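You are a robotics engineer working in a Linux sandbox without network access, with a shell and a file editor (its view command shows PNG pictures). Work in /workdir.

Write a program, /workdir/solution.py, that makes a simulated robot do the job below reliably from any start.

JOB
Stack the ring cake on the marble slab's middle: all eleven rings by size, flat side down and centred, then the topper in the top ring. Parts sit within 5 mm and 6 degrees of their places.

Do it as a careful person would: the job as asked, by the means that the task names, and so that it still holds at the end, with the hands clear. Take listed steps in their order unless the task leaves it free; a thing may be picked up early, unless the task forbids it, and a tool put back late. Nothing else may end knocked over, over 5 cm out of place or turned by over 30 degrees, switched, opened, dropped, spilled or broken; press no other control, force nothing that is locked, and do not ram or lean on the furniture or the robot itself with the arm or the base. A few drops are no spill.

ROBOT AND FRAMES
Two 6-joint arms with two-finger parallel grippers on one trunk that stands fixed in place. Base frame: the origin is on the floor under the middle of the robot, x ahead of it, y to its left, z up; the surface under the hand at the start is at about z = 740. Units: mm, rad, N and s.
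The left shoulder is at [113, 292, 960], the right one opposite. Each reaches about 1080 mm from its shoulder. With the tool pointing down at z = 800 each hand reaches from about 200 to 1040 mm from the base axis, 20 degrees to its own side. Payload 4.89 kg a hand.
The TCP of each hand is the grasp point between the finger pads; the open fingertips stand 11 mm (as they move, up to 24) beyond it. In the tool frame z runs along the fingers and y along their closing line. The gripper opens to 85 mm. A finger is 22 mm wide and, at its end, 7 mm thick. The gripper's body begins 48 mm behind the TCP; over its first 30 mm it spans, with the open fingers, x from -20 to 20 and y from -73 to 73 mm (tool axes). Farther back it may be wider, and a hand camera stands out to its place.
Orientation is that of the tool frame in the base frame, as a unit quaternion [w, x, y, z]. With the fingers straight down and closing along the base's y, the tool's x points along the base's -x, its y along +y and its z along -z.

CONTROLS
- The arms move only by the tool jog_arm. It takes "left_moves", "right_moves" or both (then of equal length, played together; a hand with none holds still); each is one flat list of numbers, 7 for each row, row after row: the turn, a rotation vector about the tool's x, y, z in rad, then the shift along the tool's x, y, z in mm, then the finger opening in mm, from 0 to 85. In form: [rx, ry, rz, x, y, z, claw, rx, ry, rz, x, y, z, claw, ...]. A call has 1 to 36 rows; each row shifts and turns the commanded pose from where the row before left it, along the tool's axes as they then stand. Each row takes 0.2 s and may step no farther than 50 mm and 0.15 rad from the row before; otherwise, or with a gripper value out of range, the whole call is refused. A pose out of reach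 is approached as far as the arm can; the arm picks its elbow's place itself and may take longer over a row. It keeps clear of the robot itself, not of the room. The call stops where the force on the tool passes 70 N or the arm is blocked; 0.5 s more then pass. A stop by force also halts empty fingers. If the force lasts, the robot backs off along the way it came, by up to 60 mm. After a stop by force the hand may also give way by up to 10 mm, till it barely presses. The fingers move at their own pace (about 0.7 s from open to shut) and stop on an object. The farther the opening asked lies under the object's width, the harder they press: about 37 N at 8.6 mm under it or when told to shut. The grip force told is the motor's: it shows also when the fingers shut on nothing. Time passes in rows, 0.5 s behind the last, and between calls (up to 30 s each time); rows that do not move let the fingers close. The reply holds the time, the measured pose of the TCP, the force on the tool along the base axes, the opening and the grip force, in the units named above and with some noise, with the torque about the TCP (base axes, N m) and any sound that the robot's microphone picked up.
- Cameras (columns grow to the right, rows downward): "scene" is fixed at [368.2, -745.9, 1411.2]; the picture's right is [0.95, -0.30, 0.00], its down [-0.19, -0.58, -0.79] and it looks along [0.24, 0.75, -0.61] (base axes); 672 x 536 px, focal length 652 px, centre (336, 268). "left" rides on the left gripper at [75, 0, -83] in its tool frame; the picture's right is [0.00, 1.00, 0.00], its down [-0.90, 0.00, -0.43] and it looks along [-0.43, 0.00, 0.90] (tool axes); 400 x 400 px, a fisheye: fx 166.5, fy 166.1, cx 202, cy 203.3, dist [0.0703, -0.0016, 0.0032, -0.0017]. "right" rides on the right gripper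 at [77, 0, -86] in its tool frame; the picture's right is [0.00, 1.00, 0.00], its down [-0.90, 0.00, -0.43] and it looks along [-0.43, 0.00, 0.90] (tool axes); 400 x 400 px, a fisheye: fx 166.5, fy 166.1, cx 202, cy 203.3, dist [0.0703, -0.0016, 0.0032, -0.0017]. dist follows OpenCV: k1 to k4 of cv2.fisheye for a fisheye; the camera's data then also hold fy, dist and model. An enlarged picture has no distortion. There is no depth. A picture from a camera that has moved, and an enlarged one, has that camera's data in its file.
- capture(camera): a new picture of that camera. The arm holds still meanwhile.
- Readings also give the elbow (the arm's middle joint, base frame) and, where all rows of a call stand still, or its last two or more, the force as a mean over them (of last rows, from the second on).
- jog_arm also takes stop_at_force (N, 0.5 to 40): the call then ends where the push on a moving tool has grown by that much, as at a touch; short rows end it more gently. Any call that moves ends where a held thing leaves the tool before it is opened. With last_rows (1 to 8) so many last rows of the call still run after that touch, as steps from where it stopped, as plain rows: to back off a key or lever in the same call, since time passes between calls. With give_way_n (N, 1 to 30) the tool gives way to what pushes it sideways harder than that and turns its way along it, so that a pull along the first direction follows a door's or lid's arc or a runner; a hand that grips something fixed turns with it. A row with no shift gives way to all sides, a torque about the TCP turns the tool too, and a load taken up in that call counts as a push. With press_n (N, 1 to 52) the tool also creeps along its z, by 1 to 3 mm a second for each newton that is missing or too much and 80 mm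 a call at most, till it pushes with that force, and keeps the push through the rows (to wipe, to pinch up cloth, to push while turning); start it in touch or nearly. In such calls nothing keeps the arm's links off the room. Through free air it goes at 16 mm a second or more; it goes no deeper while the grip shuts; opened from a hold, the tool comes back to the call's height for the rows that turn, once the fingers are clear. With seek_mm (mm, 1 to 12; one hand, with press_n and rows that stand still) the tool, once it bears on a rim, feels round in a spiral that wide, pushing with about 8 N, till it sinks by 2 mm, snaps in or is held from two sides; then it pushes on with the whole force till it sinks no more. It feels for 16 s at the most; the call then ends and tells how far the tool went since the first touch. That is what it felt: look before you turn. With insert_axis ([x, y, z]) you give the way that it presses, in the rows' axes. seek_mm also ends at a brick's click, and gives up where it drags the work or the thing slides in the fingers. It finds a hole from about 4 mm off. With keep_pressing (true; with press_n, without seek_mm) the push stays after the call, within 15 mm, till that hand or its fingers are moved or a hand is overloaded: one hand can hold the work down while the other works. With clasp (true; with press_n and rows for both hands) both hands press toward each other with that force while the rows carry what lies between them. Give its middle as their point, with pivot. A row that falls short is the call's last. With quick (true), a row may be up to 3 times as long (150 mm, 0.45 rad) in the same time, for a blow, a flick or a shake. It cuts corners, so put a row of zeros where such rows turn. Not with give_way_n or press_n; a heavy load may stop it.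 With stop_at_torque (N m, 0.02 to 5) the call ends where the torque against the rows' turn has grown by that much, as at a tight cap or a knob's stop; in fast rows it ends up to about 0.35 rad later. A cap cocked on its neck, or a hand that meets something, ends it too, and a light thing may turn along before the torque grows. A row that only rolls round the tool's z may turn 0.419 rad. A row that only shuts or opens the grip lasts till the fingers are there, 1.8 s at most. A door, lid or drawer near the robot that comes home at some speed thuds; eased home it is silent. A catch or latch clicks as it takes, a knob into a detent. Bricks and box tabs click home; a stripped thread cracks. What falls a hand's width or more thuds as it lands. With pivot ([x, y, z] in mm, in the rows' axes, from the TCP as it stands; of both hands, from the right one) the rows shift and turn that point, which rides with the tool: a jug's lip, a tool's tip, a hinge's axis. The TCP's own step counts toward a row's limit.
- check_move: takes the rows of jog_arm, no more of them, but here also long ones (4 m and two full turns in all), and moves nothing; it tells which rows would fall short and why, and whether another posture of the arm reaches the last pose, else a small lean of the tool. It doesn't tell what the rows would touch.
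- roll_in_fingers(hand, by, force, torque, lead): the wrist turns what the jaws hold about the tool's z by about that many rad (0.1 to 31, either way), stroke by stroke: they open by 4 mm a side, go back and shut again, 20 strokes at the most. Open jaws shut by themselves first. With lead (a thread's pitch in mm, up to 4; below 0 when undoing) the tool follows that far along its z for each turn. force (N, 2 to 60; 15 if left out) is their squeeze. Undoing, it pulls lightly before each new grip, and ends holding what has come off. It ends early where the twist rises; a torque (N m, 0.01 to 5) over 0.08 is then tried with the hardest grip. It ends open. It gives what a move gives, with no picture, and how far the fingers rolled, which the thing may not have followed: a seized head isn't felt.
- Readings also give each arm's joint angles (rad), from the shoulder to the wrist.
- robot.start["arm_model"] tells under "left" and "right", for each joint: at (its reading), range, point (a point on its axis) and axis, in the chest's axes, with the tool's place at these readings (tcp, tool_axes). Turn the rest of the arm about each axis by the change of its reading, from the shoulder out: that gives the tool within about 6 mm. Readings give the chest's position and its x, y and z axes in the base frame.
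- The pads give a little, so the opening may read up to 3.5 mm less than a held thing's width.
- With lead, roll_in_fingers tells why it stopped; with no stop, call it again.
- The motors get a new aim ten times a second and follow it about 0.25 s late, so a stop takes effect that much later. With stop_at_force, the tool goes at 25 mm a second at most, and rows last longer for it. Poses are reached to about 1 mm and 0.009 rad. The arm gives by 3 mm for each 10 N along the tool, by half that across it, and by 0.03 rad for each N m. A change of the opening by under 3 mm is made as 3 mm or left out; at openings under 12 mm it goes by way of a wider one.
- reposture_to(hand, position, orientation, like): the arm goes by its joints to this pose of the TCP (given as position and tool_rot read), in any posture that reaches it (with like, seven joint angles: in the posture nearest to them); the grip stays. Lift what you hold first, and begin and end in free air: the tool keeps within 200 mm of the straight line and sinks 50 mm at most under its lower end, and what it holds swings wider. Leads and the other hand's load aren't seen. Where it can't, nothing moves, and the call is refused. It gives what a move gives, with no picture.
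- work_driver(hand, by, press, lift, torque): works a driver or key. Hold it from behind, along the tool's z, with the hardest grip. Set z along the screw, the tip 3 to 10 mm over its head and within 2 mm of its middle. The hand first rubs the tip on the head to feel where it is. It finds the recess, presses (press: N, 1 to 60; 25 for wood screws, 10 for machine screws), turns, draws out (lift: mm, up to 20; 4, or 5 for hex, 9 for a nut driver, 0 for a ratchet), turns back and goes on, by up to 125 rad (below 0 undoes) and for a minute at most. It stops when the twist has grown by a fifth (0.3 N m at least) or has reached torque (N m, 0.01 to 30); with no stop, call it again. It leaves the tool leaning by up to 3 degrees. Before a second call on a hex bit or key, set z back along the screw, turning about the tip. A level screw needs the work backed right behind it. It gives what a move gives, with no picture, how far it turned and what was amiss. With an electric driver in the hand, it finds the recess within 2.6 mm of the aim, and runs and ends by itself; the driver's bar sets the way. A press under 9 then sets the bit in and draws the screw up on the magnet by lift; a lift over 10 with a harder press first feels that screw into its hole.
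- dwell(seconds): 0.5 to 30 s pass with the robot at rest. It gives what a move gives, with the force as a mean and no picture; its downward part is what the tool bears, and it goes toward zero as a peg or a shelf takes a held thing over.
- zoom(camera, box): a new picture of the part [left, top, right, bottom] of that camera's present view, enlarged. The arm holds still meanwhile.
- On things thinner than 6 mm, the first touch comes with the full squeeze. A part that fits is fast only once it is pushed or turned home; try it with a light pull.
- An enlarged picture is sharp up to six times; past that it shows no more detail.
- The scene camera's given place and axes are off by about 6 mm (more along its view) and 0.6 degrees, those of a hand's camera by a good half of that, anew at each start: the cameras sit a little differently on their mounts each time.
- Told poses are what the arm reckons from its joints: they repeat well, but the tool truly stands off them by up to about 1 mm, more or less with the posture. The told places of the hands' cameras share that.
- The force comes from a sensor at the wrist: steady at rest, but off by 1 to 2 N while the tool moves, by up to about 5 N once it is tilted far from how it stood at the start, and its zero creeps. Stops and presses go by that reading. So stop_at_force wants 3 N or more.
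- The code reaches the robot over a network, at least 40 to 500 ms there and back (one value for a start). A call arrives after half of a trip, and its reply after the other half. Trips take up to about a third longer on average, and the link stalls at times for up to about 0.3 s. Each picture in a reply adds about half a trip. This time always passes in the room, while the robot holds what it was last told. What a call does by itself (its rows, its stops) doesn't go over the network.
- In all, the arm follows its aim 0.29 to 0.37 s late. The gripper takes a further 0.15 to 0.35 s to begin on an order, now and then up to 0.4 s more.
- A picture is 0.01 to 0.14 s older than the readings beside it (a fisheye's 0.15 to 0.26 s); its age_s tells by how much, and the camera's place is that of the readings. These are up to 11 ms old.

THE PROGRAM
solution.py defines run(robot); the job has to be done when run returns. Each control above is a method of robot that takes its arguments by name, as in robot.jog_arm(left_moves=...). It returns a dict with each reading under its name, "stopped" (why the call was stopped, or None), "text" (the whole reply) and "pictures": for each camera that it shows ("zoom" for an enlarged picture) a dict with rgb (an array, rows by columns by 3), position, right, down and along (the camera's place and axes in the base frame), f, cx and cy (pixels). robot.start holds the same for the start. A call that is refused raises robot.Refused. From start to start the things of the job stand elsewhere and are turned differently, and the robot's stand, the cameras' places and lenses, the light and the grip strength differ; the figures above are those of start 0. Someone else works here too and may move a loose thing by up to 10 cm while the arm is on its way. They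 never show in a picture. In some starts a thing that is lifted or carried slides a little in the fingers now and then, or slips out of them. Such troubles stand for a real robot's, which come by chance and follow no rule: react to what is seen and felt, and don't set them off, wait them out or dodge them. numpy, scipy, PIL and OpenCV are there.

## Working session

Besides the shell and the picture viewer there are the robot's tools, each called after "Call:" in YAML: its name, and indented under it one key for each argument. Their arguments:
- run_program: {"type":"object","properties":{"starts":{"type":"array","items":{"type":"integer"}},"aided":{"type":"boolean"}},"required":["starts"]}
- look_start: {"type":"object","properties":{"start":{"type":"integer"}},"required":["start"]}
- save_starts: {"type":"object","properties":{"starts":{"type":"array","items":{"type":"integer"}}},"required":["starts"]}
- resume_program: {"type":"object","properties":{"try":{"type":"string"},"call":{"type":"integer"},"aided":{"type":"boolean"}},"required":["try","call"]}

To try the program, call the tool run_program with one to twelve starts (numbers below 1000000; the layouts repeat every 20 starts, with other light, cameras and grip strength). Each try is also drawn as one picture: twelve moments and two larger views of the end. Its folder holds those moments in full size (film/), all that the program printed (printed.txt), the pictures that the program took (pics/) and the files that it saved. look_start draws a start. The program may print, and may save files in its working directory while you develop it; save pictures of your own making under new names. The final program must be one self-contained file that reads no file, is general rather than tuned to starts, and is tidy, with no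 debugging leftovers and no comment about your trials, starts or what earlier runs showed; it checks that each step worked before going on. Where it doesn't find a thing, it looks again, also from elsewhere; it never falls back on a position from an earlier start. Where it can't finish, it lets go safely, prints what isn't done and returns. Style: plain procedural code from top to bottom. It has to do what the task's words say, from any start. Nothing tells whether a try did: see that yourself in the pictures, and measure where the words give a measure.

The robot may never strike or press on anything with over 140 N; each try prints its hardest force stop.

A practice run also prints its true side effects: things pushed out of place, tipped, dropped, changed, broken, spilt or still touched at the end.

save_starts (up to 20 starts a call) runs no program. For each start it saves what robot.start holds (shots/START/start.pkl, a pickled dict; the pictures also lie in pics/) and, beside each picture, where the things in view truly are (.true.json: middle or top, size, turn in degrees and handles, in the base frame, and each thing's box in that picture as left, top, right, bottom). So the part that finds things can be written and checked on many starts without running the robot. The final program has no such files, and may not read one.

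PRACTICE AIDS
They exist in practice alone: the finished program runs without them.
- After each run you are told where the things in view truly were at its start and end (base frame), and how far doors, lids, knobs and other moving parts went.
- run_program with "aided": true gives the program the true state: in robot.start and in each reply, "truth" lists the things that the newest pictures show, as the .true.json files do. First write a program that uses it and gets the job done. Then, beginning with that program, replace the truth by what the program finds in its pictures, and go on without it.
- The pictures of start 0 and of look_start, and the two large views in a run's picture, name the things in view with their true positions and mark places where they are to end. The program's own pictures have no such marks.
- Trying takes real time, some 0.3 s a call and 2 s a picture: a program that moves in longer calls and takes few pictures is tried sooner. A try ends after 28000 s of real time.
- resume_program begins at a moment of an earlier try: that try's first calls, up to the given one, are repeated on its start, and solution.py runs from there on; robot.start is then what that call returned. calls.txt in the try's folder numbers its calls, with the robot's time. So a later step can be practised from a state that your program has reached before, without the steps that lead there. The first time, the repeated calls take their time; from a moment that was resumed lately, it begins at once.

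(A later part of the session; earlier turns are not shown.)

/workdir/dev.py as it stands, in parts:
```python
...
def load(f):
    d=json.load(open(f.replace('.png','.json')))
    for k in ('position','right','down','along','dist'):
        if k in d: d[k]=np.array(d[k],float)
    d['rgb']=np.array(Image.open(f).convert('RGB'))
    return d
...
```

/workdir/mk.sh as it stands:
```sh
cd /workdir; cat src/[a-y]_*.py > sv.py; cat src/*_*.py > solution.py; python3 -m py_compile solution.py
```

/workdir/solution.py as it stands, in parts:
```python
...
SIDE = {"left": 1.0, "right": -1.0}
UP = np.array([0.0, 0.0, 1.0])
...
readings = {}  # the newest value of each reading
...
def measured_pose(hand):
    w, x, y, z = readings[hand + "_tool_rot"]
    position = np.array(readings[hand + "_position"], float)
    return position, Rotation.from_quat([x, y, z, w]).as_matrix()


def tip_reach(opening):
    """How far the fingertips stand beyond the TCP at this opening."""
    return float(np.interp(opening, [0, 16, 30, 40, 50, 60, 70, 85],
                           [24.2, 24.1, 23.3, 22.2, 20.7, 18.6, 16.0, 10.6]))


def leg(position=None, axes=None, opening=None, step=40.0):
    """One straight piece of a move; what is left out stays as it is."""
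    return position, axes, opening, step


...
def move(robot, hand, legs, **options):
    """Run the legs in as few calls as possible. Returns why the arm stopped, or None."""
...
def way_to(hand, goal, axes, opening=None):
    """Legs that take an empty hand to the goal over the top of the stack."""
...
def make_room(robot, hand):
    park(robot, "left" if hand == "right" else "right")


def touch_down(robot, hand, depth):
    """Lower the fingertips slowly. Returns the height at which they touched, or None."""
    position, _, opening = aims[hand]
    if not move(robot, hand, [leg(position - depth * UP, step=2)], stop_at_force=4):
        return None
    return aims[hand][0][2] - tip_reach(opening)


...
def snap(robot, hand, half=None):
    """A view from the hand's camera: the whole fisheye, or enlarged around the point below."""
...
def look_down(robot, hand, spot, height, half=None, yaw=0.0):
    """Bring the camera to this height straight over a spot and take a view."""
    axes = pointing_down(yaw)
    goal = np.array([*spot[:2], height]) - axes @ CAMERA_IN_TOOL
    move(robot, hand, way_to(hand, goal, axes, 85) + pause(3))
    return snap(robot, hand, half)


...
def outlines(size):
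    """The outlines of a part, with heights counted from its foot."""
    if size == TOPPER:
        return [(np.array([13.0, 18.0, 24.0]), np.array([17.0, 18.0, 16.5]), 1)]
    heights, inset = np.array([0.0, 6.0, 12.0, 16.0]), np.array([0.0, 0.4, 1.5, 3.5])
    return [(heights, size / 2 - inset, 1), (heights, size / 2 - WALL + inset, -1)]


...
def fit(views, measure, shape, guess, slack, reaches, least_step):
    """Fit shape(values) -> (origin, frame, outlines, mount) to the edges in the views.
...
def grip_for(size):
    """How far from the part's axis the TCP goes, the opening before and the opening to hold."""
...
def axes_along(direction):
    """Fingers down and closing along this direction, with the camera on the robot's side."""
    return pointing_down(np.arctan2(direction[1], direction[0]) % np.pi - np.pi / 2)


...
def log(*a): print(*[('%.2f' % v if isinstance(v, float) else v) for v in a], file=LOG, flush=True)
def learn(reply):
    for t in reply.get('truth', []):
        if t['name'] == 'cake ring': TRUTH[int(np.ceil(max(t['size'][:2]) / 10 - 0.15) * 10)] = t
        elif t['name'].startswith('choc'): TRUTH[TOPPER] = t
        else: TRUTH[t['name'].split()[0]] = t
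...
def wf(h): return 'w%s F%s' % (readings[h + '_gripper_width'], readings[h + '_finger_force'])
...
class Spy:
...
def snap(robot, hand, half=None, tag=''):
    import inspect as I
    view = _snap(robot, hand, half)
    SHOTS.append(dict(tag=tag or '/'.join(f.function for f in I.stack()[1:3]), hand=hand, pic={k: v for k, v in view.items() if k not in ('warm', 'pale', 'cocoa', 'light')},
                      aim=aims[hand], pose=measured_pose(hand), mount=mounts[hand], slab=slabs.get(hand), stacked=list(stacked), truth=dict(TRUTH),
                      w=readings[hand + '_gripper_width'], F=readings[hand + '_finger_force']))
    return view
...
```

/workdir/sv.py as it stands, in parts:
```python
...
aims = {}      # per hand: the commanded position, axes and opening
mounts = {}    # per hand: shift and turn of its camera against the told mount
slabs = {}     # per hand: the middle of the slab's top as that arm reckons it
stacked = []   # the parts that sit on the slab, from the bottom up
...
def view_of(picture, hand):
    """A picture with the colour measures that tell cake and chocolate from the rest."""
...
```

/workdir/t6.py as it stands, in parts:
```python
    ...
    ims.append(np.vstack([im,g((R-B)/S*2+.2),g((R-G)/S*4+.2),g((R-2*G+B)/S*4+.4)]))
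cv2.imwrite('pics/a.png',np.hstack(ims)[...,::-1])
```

```bash
cd /workdir; cat runs/018_start1/log.txt | cut -c1-190
```

```text
right calib [ -2.4  -1.4   6.1   0.    0.    0.  624.8  20. ] share 1.00
slab touch 757.27
left calib [  0.8  -3.    3.5  -0.   -0.   -0.  712.5  31.7] share 1.00
slab touch 758.97
== 150
  inspect 150 left [746.6 375.9 744. ] wider 1.3 share 1.00 err [0.6 0.9]
  last dir 160 ph 2 [0.7 0.2 0. ] wider 1.1 share 0.75 err [1.3 1.1]
  floor 744.77 stopped in row 12 (left hand): the force on the tool changed by as much as was asked; the commanded pose now lies on the row's line, as far along as the tool got [1.0, -0.1, 1
  lifted None w13.3 F10.1
  held true [  1.1 -66.3  18. ] tilt 1 size [150.0, 150.0, 16.0] expected [  0.  -66.5  24.3]
  over None w12.6 F6.6 true [ -0.5 -66.8  20.3] tilt 2 size [150.0, 150.0, 16.0] off [2. 1.] z [781.0, 804.0] tilt 2
  placed None w26.3 F0.1
  result off [2. 1.] z [758.0, 774.0] tilt 0
== 140
  inspect 140 right [ 746.1 -320.8  744. ] wider -0.1 share 0.94 err [-1.9  0.2]
  last dir -140 ph 0 [ 1.4 -0.3  0. ] wider 0.6 share 0.60 err [-0.4 -0.1]
  floor 743.48 stopped in row 12 (right hand): the force on the tool changed by as much as was asked; the commanded pose now lies on the row's line, as far along as the tool got [0.1, 0.1, 1
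  lifted None w13.3 F8.9
  held true [-0.9 61.9 16.8] tilt 1 size [140.0, 140.0, 16.0] expected [-0.  61.4 24.3]
  over None w12.9 F6.4 true [ 0.  63.  17.3] tilt 1 size [140.0, 140.0, 16.0] off [-85. -10.] z [802.0, 820.0] tilt 1
  placed None w26.3 F0.1
  result off [-79.  -7.] z [730.0, 814.0] tilt 21
== 130
  inspect 130 left [622.8 245.7 744. ] wider 1.3 share 1.00 err [0.8 0.7]
  last dir -145 ph 0 [1.  0.8 0. ] wider 1.1 share 0.74 err [1.8 1.5]
  floor 744.59 stopped in row 12 (left hand): the force on the tool changed by as much as was asked; the commanded pose now lies on the row's line, as far along as the tool got [-0.2, 0.2, 0
  lifted None w13.7 F9.3
  held true [-1.2 56.1 17.9] tilt 0 size [130.0, 130.0, 16.0] expected [-0.  56.4 24.3]
  over None w13.7 F5.8 true [-1.1 55.  18.3] tilt 1 size [130.0, 130.0, 16.0] off [ 1. -1.] z [817.0, 835.0] tilt 1
  placed None w25.9 F0.0
  result off [-8.  4.] z [746.0, 834.0] tilt 24
== 120
  inspect 120 right [ 615.9 -180.7  744. ] wider 0.2 share 0.90 err [-2.1  0.3]
  last dir 45 ph -8 [-0.1  0.2  0. ] wider 0.3 share 0.70 err [-2.1  0.5]
  floor 743.59 stopped in row 12 (right hand): the force on the tool changed by as much as was asked; the commanded pose now lies on the row's line, as far along as the tool got [-0.2, 0.1, 
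  lifted None w13.3 F7.4
  held true [  0.5 -52.2  17. ] tilt 1 size [120.0, 120.0, 16.0] expected [ -0.  -51.3  24.3]
  over None w13.3 F7.0 true [  0.6 -50.5  16.3] tilt 1 size [120.0, 120.0, 16.0] off [-86. -10.] z [835.0, 854.0] tilt 1
  placed None w26.3 F0.1
  result off [-94.  -7.] z [730.0, 850.0] tilt 51
== 110
  inspect 110 right [ 762.3 -170.8  744. ] wider -0.0 share 0.87 err [-1.7  0.2]
  last dir 40 ph -8 [-0.1  0.6  0. ] wider 0.3 share 0.72 err [-1.8  0.7]
  floor 743.10 stopped in row 13 (right hand): the force on the tool changed by as much as was asked; the commanded pose now lies on the row's line, as far along as the tool got [-0.3, 0.3, 
  lifted None w13.7 F7.1
  held true [  0.5 -45.9  16.4] tilt 1 size [110.0, 110.0, 16.0] expected [  0.  -46.2  24.3]
  over None w13.7 F5.5 true [ -0.1 -46.1  16.3] tilt 1 size [110.0, 110.0, 16.0] off [-86. -11.] z [851.0, 869.0] tilt 1
  placed None w27.4 F0.1
  result off [-126.   -7.] z [741.0, 850.0] tilt 39
== 100
  inspect 100 left [770.5 225.8 744. ] wider 1.1 share 0.99 err [0.5 0.8]
  last dir -150 ph 10 [0.8 0.7 0. ] wider 0.9 share 0.83 err [1.3 1.5]
  floor 744.62 stopped in row 11 (left hand): the force on the tool changed by as much as was asked; the commanded pose now lies on the row's line, as far along as the tool got [-0.1, -0.1, 
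  lifted None w14.1 F3.3
  held true [-0.3 40.3 17.8] tilt 1 size [100.0, 100.0, 16.0] expected [ 0.  41.1 24.3]
  over None w14.1 F3.8 true [-0.3 40.3 18.3] tilt 1 size [100.0, 100.0, 16.0] off [1. 0.] z [865.0, 884.0] tilt 1
  placed None w26.6 F0.0
  result off [-11.   4.] z [754.0, 814.0] tilt 23
== 90
  inspect 90 right [ 611.1 -354.7  744. ] wider -0.0 share 0.85 err [-1.9  0.3]
  last dir 5 ph -10 [ 0.2 -0.3  0. ] wider 1.1 share 0.71 err [-1.7 -0. ]
  floor 743.54 stopped in row 12 (right hand): the force on the tool changed by as much as was asked; the commanded pose now lies on the row's line, as far along as the tool got [-0.2, 0.0, 
  lifted None w14.4 F4.3
  held true [ -0.4 -36.   17.1] tilt 0 size [90.0, 90.0, 16.0] expected [ -0.  -35.9  24.3]
  over None w14.4 F4.0 true [  0.1 -36.8  17.3] tilt 0 size [90.0, 90.0, 16.0] off [-87. -11.] z [882.0, 899.0] tilt 0
  placed None w26.6 F0.0
  result off [-78. -14.] z [804.0, 855.0] tilt 19
== 80
  inspect 80 left [600.2 406.4 744. ] wider 0.9 share 0.99 err [0.2 1.4]
  last dir 125 ph 3 [ 0.3 -0.3  0. ] wider 0.7 share 0.82 err [0.5 1.1]
  floor 744.77 stopped in row 11 (left hand): the force on the tool changed by as much as was asked; the commanded pose now lies on the row's line, as far along as the tool got [0.4, 0.1, 0.
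  lifted None w14.8 F4.9
  held true [  0.7 -31.7  17. ] tilt 0 size [80.0, 80.0, 16.0] expected [  0.  -30.7  24.3]
  over None w14.8 F4.7 true [  0.6 -32.3  16.3] tilt 0 size [80.0, 80.0, 16.0] off [ 2. -1.] z [900.0, 916.0] tilt 0
  placed None w28.5 F0.1
  result off [-4. 15.] z [773.0, 822.0] tilt 19
== 70
  inspect 70 left [746.6 376.  744. ] wider 1.1 share 0.99 err [0.6 1. ]
  last dir -95 ph -10 [0.2 0.4 0. ] wider 0.1 share 0.94 err [0.8 1.5]
  floor 746.84 stopped in row 12 (left hand): the force on the tool changed by as much as was asked; the commanded pose now lies on the row's line, as far along as the tool got [-1.4, -0.2, 
  lifted None w62.5 F1.1
  LOST {'name': 'cake ring', 'centre': [745.0, 375.0, 795.0], 'size': [70.0, 70.0, 16.0], 'yaw': 50.0, 'tilt': 0, 'foot_top_z': [787.0, 803.0]}
  inspect 70 left [746.1 375.2 744. ] wider 1.2 share 0.99 err [0.1 1.2]
  last dir -90 ph -8 [0.1 0.7 0. ] wider 0.0 share 0.93 err [0.3 1.9]
  floor 744.94 stopped in row 10 (left hand): the force on the tool changed by as much as was asked; the commanded pose now lies on the row's line, as far along as the tool got [0.7, -0.2, 0
  lifted stopped in row 10 (left hand): the held thing left the tool; the commanded pose is now the measured one w61.4 F0.0
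  LOST {'name': 'cake ring', 'centre': [745.0, 374.0, 752.0], 'size': [70.0, 70.0, 16.0], 'yaw': 58.0, 'tilt': 0, 'foot_top_z': [744.0, 760.0]}
  inspect 70 left [745.8 375.2 744. ] wider 1.2 share 0.98 err [0.8 1.2]
  last dir -95 ph 4 [0.3 0.8 0. ] wider -0.1 share 0.93 err [1.1 2. ]
  floor 744.54 stopped in row 12 (left hand): the force on the tool changed by as much as was asked; the commanded pose now lies on the row's line, as far along as the tool got [0.2, 0.0, 0.
  lifted None w62.5 F1.9
  held true [-0.3 -1.2 12.9] tilt 0 size [70.0, 70.0, 16.0] expected [ 0.   0.  18.4]
  over None w62.5 F1.8 true [ 1.3 -1.8 12.4] tilt 0 size [70.0, 70.0, 16.0] off [ 0. -1.] z [914.0, 930.0] tilt 0
  placed None w84.4 F0.2
  result off [ 90. -40.] z [739.0, 784.0] tilt 24
== 60
  inspect 60 right [ 746.2 -320.7  744. ] wider -0.7 share 0.87 err [-1.8  0.3]
  last dir 20 ph -2 [0.1 0.2 0. ] wider 0.6 share 0.85 err [-1.7  0.5]
  floor 743.34 stopped in row 13 (right hand): the force on the tool changed by as much as was asked; the commanded pose now lies on the row's line, as far along as the tool got [0.0, 0.3, 1
  lifted stopped in row 7 (right hand): the held thing left the tool; the commanded pose is now the measured one w52.5 F0.0
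  LOST {'name': 'cake ring', 'centre': [747.0, -321.0, 752.0], 'size': [60.0, 60.0, 16.0], 'yaw': 91.0, 'tilt': 0, 'foot_top_z': [744.0, 760.0]}
  inspect 60 right [ 745.1 -320.9  744. ] wider -1.0 share 0.88 err [-1.9  0.1]
  last dir 15 ph -8 [0.4 0.1 0. ] wider 0.6 share 0.83 err [-1.5  0.2]
  floor 743.24 stopped in row 13 (right hand): the force on the tool changed by as much as was asked; the commanded pose now lies on the row's line, as far along as the tool got [0.3, 0.1, 1
  lifted None w51.1 F1.8
  held true [-1.3  0.6 12.6] tilt 0 size [60.0, 60.0, 16.0] expected [ 0.   0.  20.3]
  over None w51.1 F2.1 true [-1.  -0.1 11.3] tilt 0 size [60.0, 60.0, 16.0] off [-86. -12.] z [932.0, 949.0] tilt 0
  placed None w74.0 F0.0
  result off [-71. -16.] z [814.0, 851.0] tilt 15
== 50
  inspect 50 right [ 561.6 -270.5  744. ] wider 1.9 share 0.65 err [ -60.4 -515.5]
  last dir 80 ph -5 [11.6 -1.5  0. ] wider -7.8 share 0.37 err [ -48.9 -517. ]
  LOST {'name': 'cake ring', 'centre': [622.0, 245.0, 752.0], 'size': [50.0, 50.0, 16.0], 'yaw': 130.0, 'tilt': 0, 'foot_top_z': [744.0, 760.0]}
  inspect 50 right [ 561.1 -270.3  744. ] wider 1.8 share 0.65 err [ -60.9 -515.3]
  last dir 85 ph 0 [11.4 -0.6  0. ] wider -7.6 share 0.35 err [ -49.5 -515.9]
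  LOST {'name': 'cake ring', 'centre': [622.0, 245.0, 752.0], 'size': [50.0, 50.0, 16.0], 'yaw': 130.0, 'tilt': 0, 'foot_top_z': [744.0, 760.0]}
  inspect 50 right [ 561.2 -270.1  744. ] wider 1.8 share 0.64 err [ -60.8 -515.1]
  last dir 80 ph -5 [11.5 -1.8  0. ] wider -7.3 share 0.37 err [ -49.2 -516.9]
  LOST {'name': 'cake ring', 'centre': [622.0, 245.0, 752.0], 'size': [50.0, 50.0, 16.0], 'yaw': 130.0, 'tilt': 0, 'foot_top_z': [744.0, 760.0]}
clock 424.70 pictures 78
```

View /workdir/runs/018_start1/film.png

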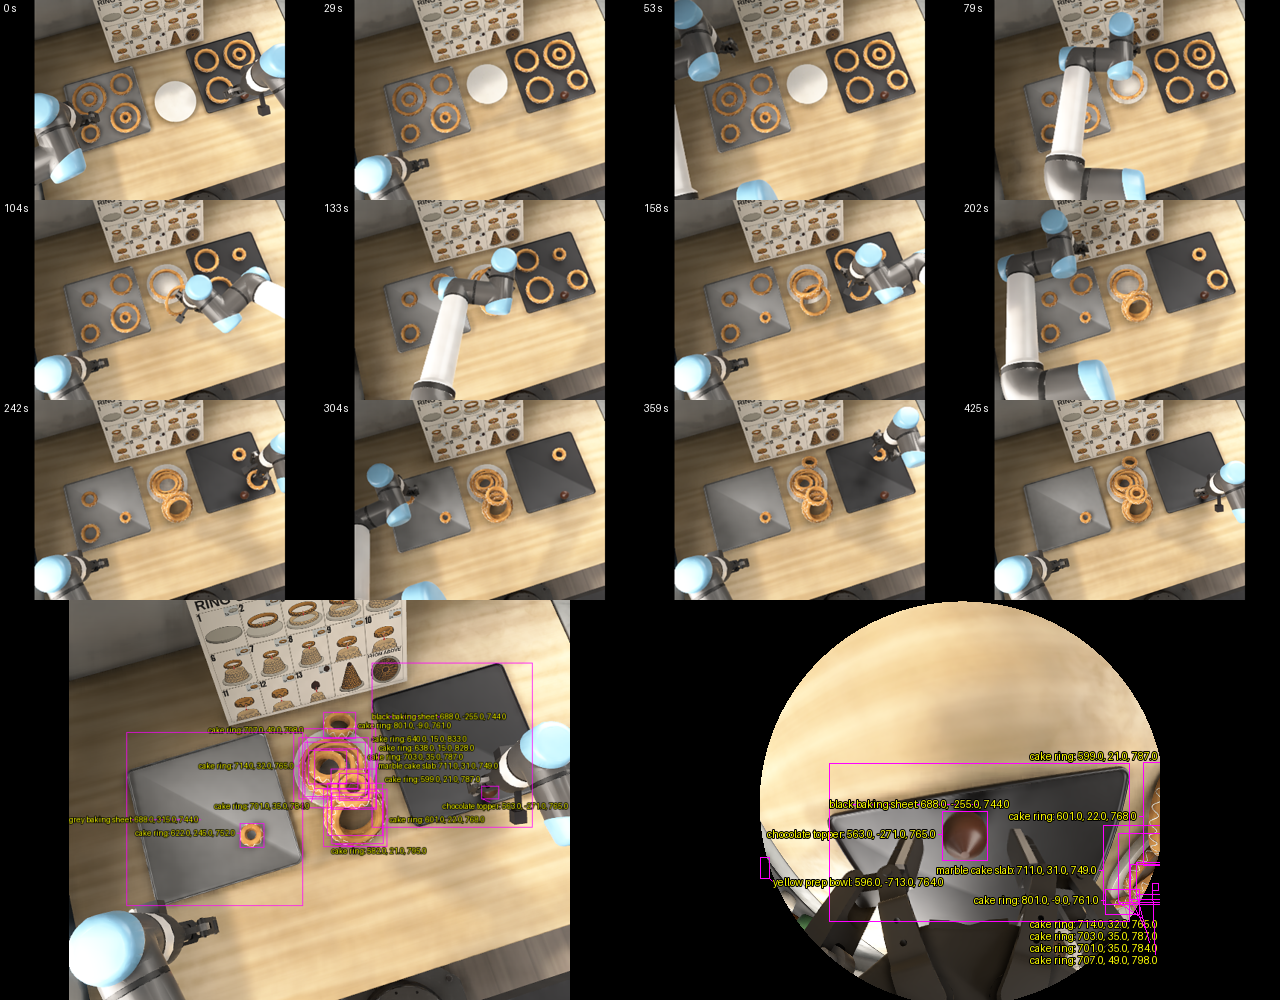

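```bash
cd /workdir; cat > dv.py <<'E'
import pickle,numpy as np,cv2
import sv
from sv import *
np.set_printoptions(precision=1,suppress=True,linewidth=200)
def shots(d): return pickle.load(open(f'runs/{d}/shots.pkl','rb'))
def use(s):
    mounts[s['hand']]=s['mount']; aims[s['hand']]=s['aim']; slabs[s['hand']]=s['slab']; stacked[:]=s['stacked']
    return view_of(s['pic'],s['hand'])
def tile(ims,cols,cell=400,out='pics/a.png',labels=None):
    rows=(len(ims)+cols-1)//cols; W=np.zeros((rows*cell,cols*cell,3),np.uint8)
    for i,im in enumerate(ims):
        im=cv2.resize(np.ascontiguousarray(im),(cell,cell),interpolation=cv2.INTER_CUBIC)
        if labels: cv2.putText(im,str(labels[i]),(4,14),0,0.45,(0,255,0),1)
        W[i//cols*cell:(i//cols+1)*cell,i%cols*cell:(i%cols+1)*cell]=im
    cv2.imwrite(out,W[...,::-1])
E
python3 - <<'E'
from dv import *
S=shots('018_start1')
idx=[i for i,s in enumerate(S) if s['tag'] in('held','over') or s['tag']=='look_down/place']
idx=idx[:6]+idx[15:17]+idx[21:23]+idx[24:26]
tile([S[i]['pic']['rgb'] for i in idx],4,400,labels=[(i,S[i]['tag']) for i in idx])
E
```

```text
(no output)
```

View /workdir/pics/a.png

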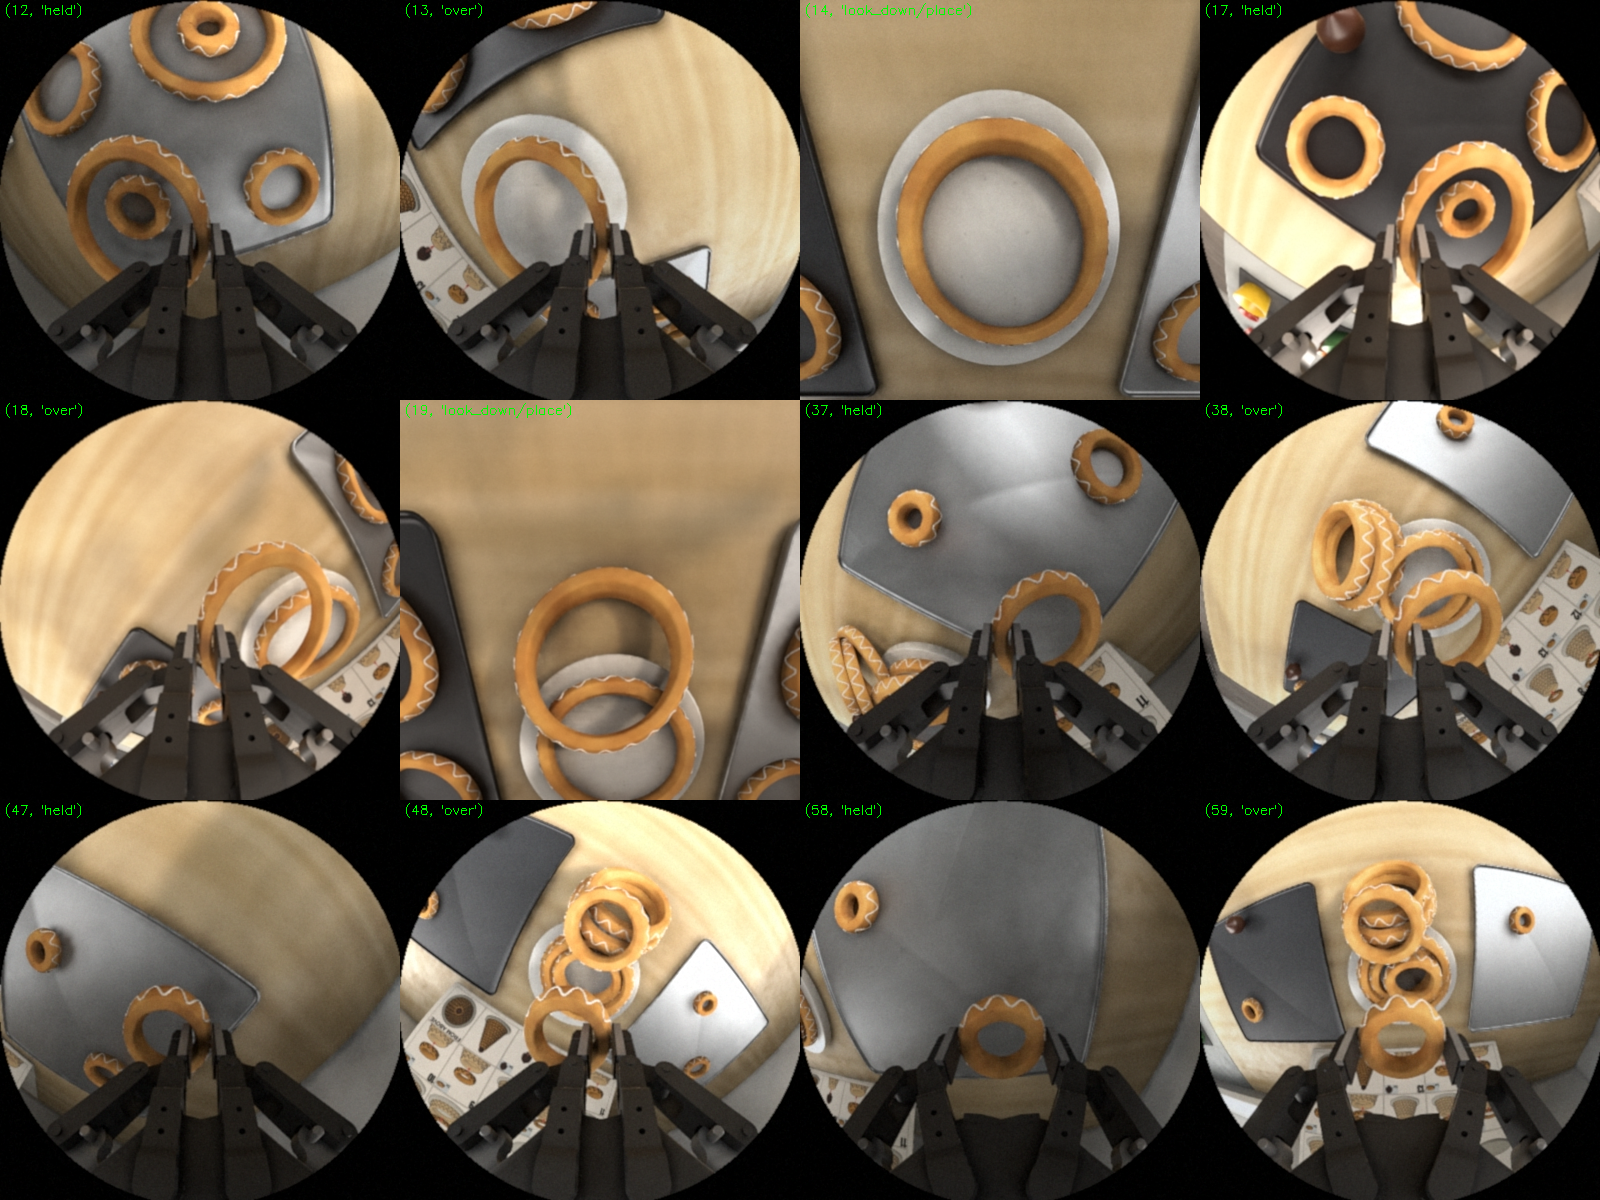

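```bash
cd /workdir; cat > probe1.py <<'E'


def oval(view, size, guess, u):
    B = np.stack([u, np.cross(UP, u), UP], 1)
    def shape(v):
        lines = [(h, r + s * v[4], s) for h, r, s in outlines(size)]
        return np.array([v[0], v[1], 744]), B @ np.diag([v[2], v[3], 1]), lines, None
    v, sh = fit([view], 'warm', shape, [*guess[:2], 1, 1, 0], [30, 30, .2, .2, 2], (9, 6, 3, 2), 0.03)
    return 'oval %.3f sh %.2f' % (v[2] / v[3], sh)
def clear(d, u):
    c = np.array(TRUTH[d]['centre'][:2]); f = c + u[:2] * (d / 2 + 12)
    cl = min([np.linalg.norm(f - t['centre'][:2]) - t['size'][0] / 2 for k, t in TRUTH.items() if isinstance(k, int) and k != d and np.linalg.norm(c - t['centre'][:2]) > 20] + [40])
    for k in ('grey', 'black'):
        t = TRUTH[k]; y = np.radians(t['yaw']); q = f - t['centre'][:2]; q = np.array([q @ [np.cos(y), np.sin(y)], q @ [-np.sin(y), np.cos(y)]])
        m = np.min(np.array(t['size'][:2]) / 2 - np.abs(q))
        if m > -40: cl = min(cl, m - 4)
    return cl
def trial(robot, hand, d, closed, ph):
    t = TRUTH[d]; foot = np.array([*t['centre'][:2], 744.])
    us = [np.array([np.cos(a), np.sin(a), 0]) for a in np.radians(t['yaw'] + ph + 22.5 * np.arange(16))]
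    u = max(us, key=lambda u: min(clear(d, u), 22) - 5 * SIDE[hand] * u[1])
    offset, opening, _ = grip_for(d)
    if d <= 70: opening = d + 9
    axes = axes_along(u); spot = foot + offset * u
    move(robot, hand, way_to(hand, spot + (30 + tip_reach(opening)) * UP, axes, opening))
    snap(robot, hand)
    if np.linalg.norm(TRUTH[d]['centre'][:2] - foot[:2]) > 2: return trial(robot, hand, d, closed, ph)
    move(robot, hand, [leg(spot + (6 + tip_reach(opening)) * UP, step=10)])
    floor = touch_down(robot, hand, 12)
    p = np.array([*spot[:2], floor + 0.2 + tip_reach(closed)])
    st = move(robot, hand, [leg(p), leg(opening=opening - 6), leg(opening=closed), leg(p + 4 * UP), leg(p + 35 * UP, step=10)])
    o = '%d cmd %.1f ph %d: %s%s' % (d, closed, ph, wf(hand), ' STOP' if st else '')
    for s in (1, 2, 4):
        readings.update(robot.dwell(seconds=s)); o += '|' + wf(hand)
    snap(robot, hand, tag='held'); t = TRUTH[d]; o += ' tilt %d dz %d' % (t['tilt'], t['centre'][2] - 752)
    if t['centre'][2] > 762: move(robot, hand, [leg(p + 8 * UP, step=11), leg(p + 1.5 * UP, step=3.3), leg(), leg(opening=opening), leg(), leg(p + 50 * UP, step=12)])
    v = look_down(robot, hand, foot, 960, 80); t = TRUTH[d]
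    log(o, '->', np.array(t['centre'][:2]) - foot[:2], t['size'][:2], oval(v, d, t['centre'], u))
def run(robot):
    learn(robot.start); robot = Spy(robot); readings.update(robot.start)
    for hand in SIDE:
        aims[hand] = (*measured_pose(hand), 85.0); mounts[hand] = np.zeros(6)
    k = int(sum(robot.start['left_position']) * 10)
    for hand, ds in (('right', (60, 140, 120, 110, 90)), ('left', (70, 50, 150, 130, 100, 80))):
        make_room(robot, hand); look_down(robot, hand, (680, SIDE[hand] * 290), 1080)
        for d in ds:
            k += 1
            if d <= 70: trial(robot, hand, d, d * (0.82, 0.76, 0.70)[k % 3], 0)
            else: trial(robot, hand, d, (12, 11.5, 11, 10.5)[k % 4], 0)
    pickle.dump(SHOTS, open('shots.pkl', 'wb'))
E
sh mk.sh; cat probe1.py >> solution.py
```

```text
(no output)
```

Call:
run_program:
  starts: [1,2,3,5]
  aided: true

```text
start 1: the program ran to its end; ended at 272 s after 137 calls; force stops 0; side effects: cake ring0 broken; cake ring8 broken; cake ring10 broken; cake ring3 broken; picture: runs/019_start1/film.png
truly, at the start (base frame, mm): marble cake slab middle [626.0, 20.0, 749.0], turned -87.0 degrees; cake ring middle [746.0, 375.0, 752.0], turned 90.0 degrees; cake ring middle [748.0, -321.0, 752.0], turned 130.0 degrees; cake ring middle [622.0, 245.0, 752.0], turned 170.0 degrees; cake ring middle [618.0, -181.0, 752.0], turned -150.0 degrees; cake ring middle [764.0, -171.0, 752.0], turned -110.0 degrees; cake ring middle [770.0, 225.0, 752.0], turned -70.0 degrees; cake ring middle [613.0, -355.0, 752.0], turned -30.0 degrees; cake ring middle [600.0, 405.0, 752.0], turned 10.0 degrees; cake ring middle [746.0, 375.0, 752.0], turned 50.0 degrees; cake ring middle [748.0, -321.0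, 752.0], turned 90.0 degrees; cake ring middle [622.0, 245.0, 752.0], turned 130.0 degrees; chocolate topper middle [563.0, -271.0, 765.0], turned 90.0 degrees; grey baking sheet middle [688.0, 315.0, 744.0], turned -90.0 degrees; black baking sheet middle [688.0, -255.0, 744.0], turned -90.0 degrees
truly, at the end (base frame, mm): marble cake slab middle [626.0, 20.0, 749.0], turned -87.0 degrees; cake ring middle [747.0, 375.0, 752.0], turned 90.0 degrees; cake ring middle [749.0, -321.0, 752.0], turned 130.0 degrees; cake ring middle [622.0, 245.0, 752.0], turned 170.0 degrees; cake ring middle [619.0, -181.0, 752.0], turned -150.0 degrees; cake ring middle [765.0, -170.0, 752.0], turned -110.0 degrees; cake ring middle [770.0, 225.0, 752.0], turned -70.0 degrees; cake ring middle [613.0, -356.0, 752.0], turned -30.0 degrees; cake ring middle [600.0, 404.0, 752.0], turned 12.0 degrees; cake ring middle [746.0, 373.0, 752.0], turned 50.0 degrees; cake ring middle [747.0, -319.0, 752.0], turned 90.0 degrees; cake ring middle [622.0, 244.0, 752.0], turned 130.0 degrees; chocolate topper middle [563.0, -271.0, 765.0], turned 90.0 degrees; grey baking sheet middle [688.0, 315.0, 744.0], turned -90.0 degrees; black baking sheet middle [688.0, -255.0, 744.0], turned -90.0 degrees; yellow prep bowl middle [596.0, -713.0, 764.0], turned 90.0 degrees

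start 2: the program ran to its end; ended at 292 s after 140 calls; force stops 0; side effects: cake ring9 broken; cake ring6 broken; picture: runs/019_start2/film.png
truly, at the start (base frame, mm): marble cake slab middle [599.0, -29.0, 749.0], turned -95.0 degrees; cake ring middle [742.0, 319.0, 752.0], turned 90.0 degrees; cake ring middle [748.0, -371.0, 752.0], turned 130.0 degrees; cake ring middle [619.0, 188.0, 752.0], turned 170.0 degrees; cake ring middle [618.0, -231.0, 752.0], turned -150.0 degrees; cake ring middle [764.0, -221.0, 752.0], turned -110.0 degrees; cake ring middle [767.0, 169.0, 752.0], turned -70.0 degrees; cake ring middle [613.0, -405.0, 752.0], turned -30.0 degrees; cake ring middle [597.0, 366.0, 752.0], turned -110.0 degrees; cake ring middle [742.0, 319.0, 752.0], turned 50.0 degrees; cake ring middle [748.0, -371.0, 752.0], turned 90.0 degrees; cake ring middle [619.0, 188.0, 752.0], turned 130.0 degrees; chocolate topper middle [563.0, -321.0, 765.0], turned 90.0 degrees; grey baking sheet middle [684.0, 258.0, 744.0], turned -90.0 degrees; black baking sheet middle [688.0, -305.0, 744.0], turned -90.0 degrees
truly, at the end (base frame, mm): marble cake slab middle [599.0, -29.0, 749.0], turned -95.0 degrees; cake ring middle [743.0, 319.0, 752.0], turned 90.0 degrees; cake ring middle [748.0, -371.0, 752.0], turned 130.0 degrees; cake ring middle [619.0, 188.0, 752.0], turned 169.0 degrees; cake ring middle [649.0, -278.0, 752.0], turned -148.0 degrees; cake ring middle [765.0, -222.0, 752.0], turned -109.0 degrees; cake ring middle [767.0, 169.0, 752.0], turned -69.0 degrees; cake ring middle [614.0, -405.0, 752.0], turned -28.0 degrees; cake ring middle [597.0, 367.0, 752.0], turned -110.0 degrees; cake ring middle [740.0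, 317.0, 752.0], turned 50.0 degrees; cake ring middle [748.0, -371.0, 752.0], turned 90.0 degrees; cake ring middle [619.0, 187.0, 752.0], turned 130.0 degrees; chocolate topper middle [563.0, -321.0, 765.0], turned 90.0 degrees; grey baking sheet middle [684.0, 258.0, 744.0], turned -90.0 degrees; black baking sheet middle [688.0, -305.0, 744.0], turned -90.0 degrees

start 3: the program ran to its end; ended at 311 s after 138 calls; force stops 0; side effects: none; picture: runs/019_start3/film.png
truly, at the start (base frame, mm): marble cake slab middle [622.0, 24.0, 749.0], turned -86.0 degrees; cake ring middle [736.0, 392.0, 752.0], turned 93.0 degrees; cake ring middle [750.0, -330.0, 752.0], turned 129.0 degrees; cake ring middle [619.0, 255.0, 752.0], turned 173.0 degrees; cake ring middle [624.0, -187.0, 752.0], turned -151.0 degrees; cake ring middle [770.0, -181.0, 752.0], turned -111.0 degrees; cake ring middle [768.0, 243.0, 752.0], turned -67.0 degrees; cake ring middle [614.0, -361.0, 752.0], turned -31.0 degrees; cake ring middle [588.0, 414.0, 752.0], turned 13.0 degrees; cake ring middle [736.0, 392.0, 752.0], turned 53.0 degrees; cake ring middle [750.0, -330.0, 752.0], turned 89.0 degrees; cake ring middle [619.0, 255.0, 752.0], turned 133.0 degrees; chocolate topper middle [566.0, -275.0, 765.0], turned 89.0 degrees; black baking sheet middle [692.0, -263.0, 744.0], turned -91.0 degrees; grey baking sheet middle [681.0, 329.0, 744.0], turned -87.0 degrees; ring cake leaflet middle [967.0, -6.0, 873.0], turned -89.0 degrees
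truly, at the end (base frame, mm): marble cake slab middle [622.0, 24.0, 749.0], turned -86.0 degrees; cake ring middle [736.0, 392.0, 752.0], turned 93.0 degrees; cake ring middle [749.0, -329.0, 752.0], turned 128.0 degrees; cake ring middle [619.0, 255.0, 752.0], turned 173.0 degrees; cake ring middle [623.0, -187.0, 752.0], turned -152.0 degrees; cake ring middle [769.0, -181.0, 752.0], turned -112.0 degrees; cake ring middle [768.0, 244.0, 752.0], turned -67.0 degrees; cake ring middle [613.0, -361.0, 752.0], turned -32.0 degrees; cake ring middle [588.0, 415.0, 752.0], turned 14.0 degrees; cake ring middle [735.0, 392.0, 752.0], turned 53.0 degrees; cake ring middle [750.0, -330.0, 752.0], turned 88.0 degrees; cake ring middle [619.0, 256.0, 752.0], turned 128.0 degrees; chocolate topper middle [566.0, -275.0, 765.0], turned 89.0 degrees; grey baking sheet middle [681.0, 329.0, 744.0], turned -87.0 degrees; black baking sheet middle [692.0, -263.0, 744.0], turned -91.0 degrees; yellow prep bowl middle [596.0, -713.0, 764.0], turned 90.0 degrees

start 5: the program ran to its end; ended at 296 s after 137 calls; force stops 0; side effects: cake ring2 broken; picture: runs/019_start5/film.png
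truly, at the start (base frame, mm): marble cake slab middle [592.0, -10.0, 749.0], turned -90.0 degrees; cake ring middle [746.0, 325.0, 752.0], turned 90.0 degrees; cake ring middle [743.0, -375.0, 752.0], turned 128.0 degrees; cake ring middle [622.0, 195.0, 752.0], turned 170.0 degrees; cake ring middle [619.0, -230.0, 752.0], turned -152.0 degrees; cake ring middle [765.0, -226.0, 752.0], turned -112.0 degrees; cake ring middle [770.0, 175.0, 752.0], turned -70.0 degrees; cake ring middle [607.0, -404.0, 752.0], turned -32.0 degrees; cake ring middle [600.0, 355.0, 752.0], turned 10.0 degrees; cake ring middle [746.0, 325.0, 752.0], turned 50.0 degrees; cake ring middle [743.0, -375.0, 752.0], turned 88.0 degrees; cake ring middle [622.0, 195.0, 752.0], turned 130.0 degrees; chocolate topper middle [560.0, -318.0, 765.0], turned 88.0 degrees; grey baking sheet middle [688.0, 265.0, 744.0], turned -90.0 degrees; black baking sheet middle [686.0, -307.0, 744.0], turned -92.0 degrees
truly, at the end (base frame, mm): marble cake slab middle [592.0, -10.0, 749.0], turned -90.0 degrees; cake ring middle [746.0, 326.0, 752.0], turned 90.0 degrees; cake ring middle [743.0, -373.0, 752.0], turned 128.0 degrees; cake ring middle [622.0, 195.0, 752.0], turned 170.0 degrees; cake ring middle [619.0, -230.0, 752.0], turned -152.0 degrees; cake ring middle [765.0, -226.0, 752.0], turned -112.0 degrees; cake ring middle [769.0, 175.0, 752.0], turned -69.0 degrees; cake ring middle [607.0, -404.0, 752.0], turned -32.0 degrees; cake ring middle [600.0, 355.0, 752.0], turned 10.0 degrees; cake ring middle [746.0, 325.0, 752.0], turned 50.0 degrees; cake ring middle [743.0, -374.0, 752.0], turned 88.0 degrees; cake ring middle [622.0, 194.0, 752.0], turned 130.0 degrees; chocolate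 topper middle [560.0, -318.0, 765.0], turned 88.0 degrees; grey baking sheet middle [688.0, 265.0, 744.0], turned -90.0 degrees; black baking sheet middle [686.0, -307.0, 744.0], turned -92.0 degrees
```

```bash
cd /workdir; for d in runs/019_*; do echo $d; cat $d/log.txt; done
```

```text
runs/019_start1
60 cmd 49.2 ph 0: w50.7 F2.8|w50.7 F3.7|w50.7 F3.9|w50.7 F3.5 tilt 0 dz 33 -> [0. 0.] [60.0, 60.0] oval 1.010 sh 0.86
140 cmd 11.5 ph 0: w13.7 F9.6|w13.3 F9.0|w13.3 F8.5|w12.9 F7.1 tilt 1 dz 33 -> [1. 0.] [140.0, 140.0] oval 0.939 sh 0.94
120 cmd 11.0 ph 0: w13.7 F10.4|w12.9 F8.6|w12.9 F8.6|w12.9 F6.2 tilt 1 dz 34 -> [1. 0.] [120.0, 120.0] oval 0.948 sh 0.92
110 cmd 10.5 ph 0: w13.3 F11.4|w12.9 F9.5|w12.9 F6.2|w12.9 F6.5 tilt 0 dz 34 -> [1. 1.] [110.0, 110.0] oval 0.947 sh 0.88
90 cmd 12.0 ph 0: w13.7 F6.4|w13.7 F6.0|w13.7 F6.3|w13.7 F5.6 tilt 0 dz 34 -> [ 0. -1.] [90.0, 90.0] oval 0.969 sh 0.87
70 cmd 49.0 ph 0: w51.1 F8.4|w51.1 F8.1|w51.1 F7.9|w51.1 F7.8 tilt 0 dz 32 -> [ 0. -1.] [70.0, 70.0] oval 0.945 sh 0.98
50 cmd 41.0 ph 0: w40.7 F0.0 STOP|w40.7 F0.0|w40.7 F0.0|w40.7 F0.0 tilt 0 dz 0 -> [ 0. -1.] [50.0, 50.0] oval 0.911 sh 0.91
150 cmd 10.5 ph 0: w13.3 F11.1|w12.6 F9.0|w12.6 F6.1|w12.6 F5.7 tilt 2 dz 32 -> [1. 0.] [150.0, 150.0] oval 0.895 sh 1.00
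130 cmd 12.0 ph 0: w14.1 F7.6|w13.7 F6.9|w13.7 F6.5|w13.7 F6.7 tilt 0 dz 34 -> [0. 0.] [130.0, 130.0] oval 0.987 sh 1.00
100 cmd 11.5 ph 0: w13.7 F9.2|w13.3 F8.1|w13.3 F5.6|w13.3 F5.8 tilt 0 dz 34 -> [0. 0.] [100.0, 100.0] oval 0.961 sh 1.00
80 cmd 11.0 ph 0: w13.3 F10.0|w13.3 F9.5|w13.3 F9.3|w13.3 F9.3 tilt 1 dz 35 -> [ 0. -1.] [80.0, 80.0] oval 0.958 sh 0.99
runs/019_start2
60 cmd 42.0 ph 0: w44.3 F10.2|w44.3 F9.6|w44.3 F10.0|w44.3 F9.7 tilt 0 dz 33 -> [0. 0.] [60.0, 60.0] oval 0.938 sh 0.88
140 cmd 12.0 ph 0: w13.9 F11.2|w13.6 F9.8|w13.6 F9.6|w13.6 F9.3 tilt 1 dz 34 -> [0. 0.] [140.0, 140.0] oval 0.991 sh 0.95
120 cmd 11.5 ph 0: w13.6 F11.3|w13.3 F9.9|w13.3 F10.0|w13.3 F9.5 tilt 0 dz 34 -> [ 0. -1.] [120.0, 120.0] oval 0.964 sh 0.92
110 cmd 11.0 ph 0: w13.6 F11.8|w13.3 F11.6|w13.3 F11.0|w12.7 F11.0 tilt 0 dz 34 -> [ 1. -1.] [110.0, 110.0] oval 0.961 sh 0.90
90 cmd 10.5 ph 0: w12.7 F12.2|w12.7 F11.4|w12.7 F11.7|w12.7 F9.8 tilt 0 dz 34 -> [1. 0.] [90.0, 90.0] oval 0.925 sh 0.87
70 cmd 53.2 ph 0: w55.5 F8.8|w55.5 F7.9|w55.5 F8.2|w55.5 F8.9 tilt 0 dz 33 -> [0. 1.] [70.0, 70.0] oval 0.986 sh 0.98
50 cmd 35.0 ph 0: w37.2 F10.7|w37.2 F10.6|w37.2 F10.9|w37.2 F11.0 tilt 0 dz 34 -> [-1.  0.] [50.0, 50.0] oval 0.947 sh 0.96
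150 cmd 11.0 ph 0: w13.3 F13.0|w12.7 F9.6|w12.7 F9.8|w12.7 F10.0 tilt 0 dz 34 -> [1. 0.] [150.0, 150.0] oval 0.943 sh 1.00
130 cmd 10.5 ph 0: w13.3 F13.1|w12.7 F13.0|w12.7 F12.2|w12.7 F12.1 tilt 0 dz 34 -> [0. 0.] [130.0, 130.0] oval 0.951 sh 1.00
100 cmd 12.0 ph 0: w13.6 F9.5|w13.9 F7.7|w13.9 F7.6|w13.9 F7.1 tilt 0 dz 35 -> [0. 0.] [100.0, 100.0] oval 0.993 sh 1.00
80 cmd 11.5 ph 0: w13.9 F12.5|w13.9 F12.6|w13.9 F12.3|w13.9 F12.3 tilt 0 dz 35 -> [0. 1.] [80.0, 80.0] oval 0.983 sh 1.00
runs/019_start3
60 cmd 42.0 ph 0: w45.2 F7.4|w45.2 F7.8|w45.2 F7.8|w45.2 F6.7 tilt 0 dz 33 -> [0. 0.] [60.0, 60.0] oval 0.948 sh 0.89
140 cmd 12.0 ph 0: w14.8 F8.3|w14.0 F6.4|w14.0 F4.9|w14.0 F4.5 tilt 2 dz 32 -> [-1.  1.] [140.0, 140.0] oval 0.987 sh 0.99
120 cmd 11.5 ph 0: w14.4 F8.0|w14.0 F6.4|w13.6 F6.2|w13.6 F6.3 tilt 0 dz 34 -> [-1.  0.] [120.0, 120.0] oval 1.007 sh 0.99
110 cmd 11.0 ph 0: w14.0 F9.2|w13.6 F6.1|w13.6 F5.7|w13.6 F6.1 tilt 0 dz 34 -> [-1.  0.] [110.0, 110.0] oval 1.006 sh 0.96
90 cmd 10.5 ph 0: w14.0 F9.1|w13.6 F7.9|w13.6 F6.4|w13.6 F6.6 tilt 0 dz 34 -> [-1.  0.] [90.0, 90.0] oval 0.978 sh 0.88
70 cmd 53.2 ph 0: w55.2 F6.0|w55.2 F6.7|w55.2 F6.5|w55.2 F5.5 tilt 0 dz 33 -> [0. 1.] [70.0, 70.0] oval 0.994 sh 0.99
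50 cmd 35.0 ph 0: w38.0 F7.1|w37.6 F7.2|w37.6 F7.2|w37.6 F7.1 tilt 0 dz 34 -> [0. 1.] [50.0, 50.0] oval 0.974 sh 0.93
150 cmd 11.0 ph 0: w14.0 F9.4|w13.6 F7.9|w13.6 F8.2|w13.6 F7.7 tilt 1 dz 34 -> [0. 0.] [150.0, 150.0] oval 0.991 sh 1.00
130 cmd 10.5 ph 0: w13.6 F9.6|w13.2 F5.9|w13.2 F6.3|w13.2 F6.2 tilt 1 dz 33 -> [0. 0.] [130.0, 130.0] oval 0.941 sh 1.00
100 cmd 12.0 ph 0: w14.0 F6.0|w14.0 F5.9|w14.0 F5.4|w14.0 F5.2 tilt 0 dz 34 -> [0. 1.] [100.0, 100.0] oval 1.009 sh 1.00
80 cmd 11.5 ph 0: w14.4 F9.1|w14.4 F8.3|w14.4 F7.5|w14.0 F7.3 tilt 0 dz 35 -> [0. 1.] [80.0, 80.0] oval 0.994 sh 1.00
runs/019_start5
60 cmd 45.6 ph 0: w48.1 F6.4|w48.1 F6.4|w48.1 F6.7|w48.1 F6.1 tilt 0 dz 33 -> [0. 1.] [60.0, 60.0] oval 1.002 sh 0.87
140 cmd 10.5 ph 0: w9.9 F0.1 STOP|w9.9 F0.1|w9.9 F0.1|w9.9 F0.1 tilt 0 dz 0 -> [0. 2.] [140.0, 140.0] oval 0.984 sh 0.95
120 cmd 12.0 ph 0: w13.5 F6.6|w13.5 F6.6|w13.5 F6.5|w13.5 F6.6 tilt 1 dz 34 -> [0. 0.] [120.0, 120.0] oval 1.006 sh 0.86
110 cmd 11.5 ph 0: w13.5 F9.6|w13.3 F5.9|w13.3 F5.5|w13.3 F5.8 tilt 0 dz 34 -> [0. 0.] [110.0, 110.0] oval 0.970 sh 0.88
90 cmd 11.0 ph 0: w13.5 F9.5|w13.3 F8.1|w13.3 F8.6|w12.7 F8.4 tilt 0 dz 34 -> [0. 0.] [90.0, 90.0] oval 0.956 sh 0.87
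70 cmd 57.4 ph 0: w58.8 F3.3|w58.8 F4.4|w58.8 F3.8|w58.8 F4.0 tilt 0 dz 34 -> [0. 0.] [70.0, 70.0] oval 1.015 sh 0.98
50 cmd 38.0 ph 0: w39.5 F6.1|w39.5 F5.5|w39.5 F5.3|w39.5 F5.8 tilt 0 dz 34 -> [0. 0.] [50.0, 50.0] oval 0.979 sh 0.91
150 cmd 11.5 ph 0: w14.0 F10.6|w13.3 F8.8|w13.3 F7.8|w13.3 F8.1 tilt 1 dz 34 -> [0. 1.] [150.0, 150.0] oval 0.957 sh 1.00
130 cmd 11.0 ph 0: w13.3 F7.4|w12.7 F7.1|w12.7 F6.7|w12.7 F6.6 tilt 0 dz 34 -> [0. 0.] [130.0, 130.0] oval 0.924 sh 1.00
100 cmd 10.5 ph 0: w12.7 F8.4|w12.7 F8.7|w12.7 F8.2|w12.7 F8.2 tilt 0 dz 34 -> [-1.  0.] [100.0, 100.0] oval 0.958 sh 1.00
80 cmd 12.0 ph 0: w14.0 F8.9|w13.5 F6.1|w13.5 F5.7|w13.5 F5.3 tilt 1 dz 35 -> [0. 0.] [80.0, 80.0] oval 0.968 sh 1.00
```

```bash
cd /workdir; grep -n -i "left the tool" runs/019_start1/calls.txt runs/019_start5/calls.txt runs/018_start1/calls.txt | cut -c1-400; sed -n '84,92p' runs/019_start1/calls.txt | cut -c1-250; cat runs/019_start1/printed.txt | cut -c1-300 | head
```

```text
84 165.8 s dwell
85 168.4 s dwell
86 173.0 s dwell
87 173.1 s capture
88 175.5 s jog_arm
89 175.6 s zoom
90 177.4 s jog_arm
91 177.5 s capture
92 178.9 s jog_arm
```

```bash
cd /workdir; for d in runs/012_start* runs/013_start* runs/014_start*; do f=$d/log.txt; [ -f $f ] || f=$d/printed.txt; grep -E "F(2[0-9]|3[0-9])\.|w2[0-9]\." $f | cut -c1-260 | head -5; done | head -30
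```

```text
210 w15.2 F9.3|w14.1 F4.9|w14.1 F4.2|w13.7 F3.7|w22.9 F0.1|
207 w15.2 F9.1|w14.1 F6.3|w14.1 F4.1|w20.0 F0.1|w14.8 F4.3|
195 w22.9 F0.1*STOP*|w13.7 F0.7|w14.1 F3.6|w13.7 F2.5|w13.7 F2.2|
183 w14.4 F7.6|w13.7 F28.1|w14.4 F3.0|w14.1 F2.9|w14.1 F3.6|
177 w11.8 F28.4|w14.1 F1.1|w14.1 F1.5|w13.7 F1.5|w13.7 F1.3|
206 w14.7 F13.1|w14.1 F6.2|w22.9 F0.1|w14.1 F3.3|w13.7 F2.8|
200 w21.2 F0.0|w13.7 F14.2|w14.5 F4.1|w14.1 F2.7|w13.7 F2.4|
185 w22.9 F0.1*STOP*|w14.1 F0.0|w11.5 F38.9|w14.1 F1.8|w14.1 F1.4|
179 w22.5 F0.0|w13.7 F4.0|w13.2 F2.9|w13.7 F3.5|w13.7 F3.1|
167 w22.9 F0.1*STOP*|w13.7 F2.4|w13.7 F1.7|w13.2 F2.0|w13.2 F1.5|
```

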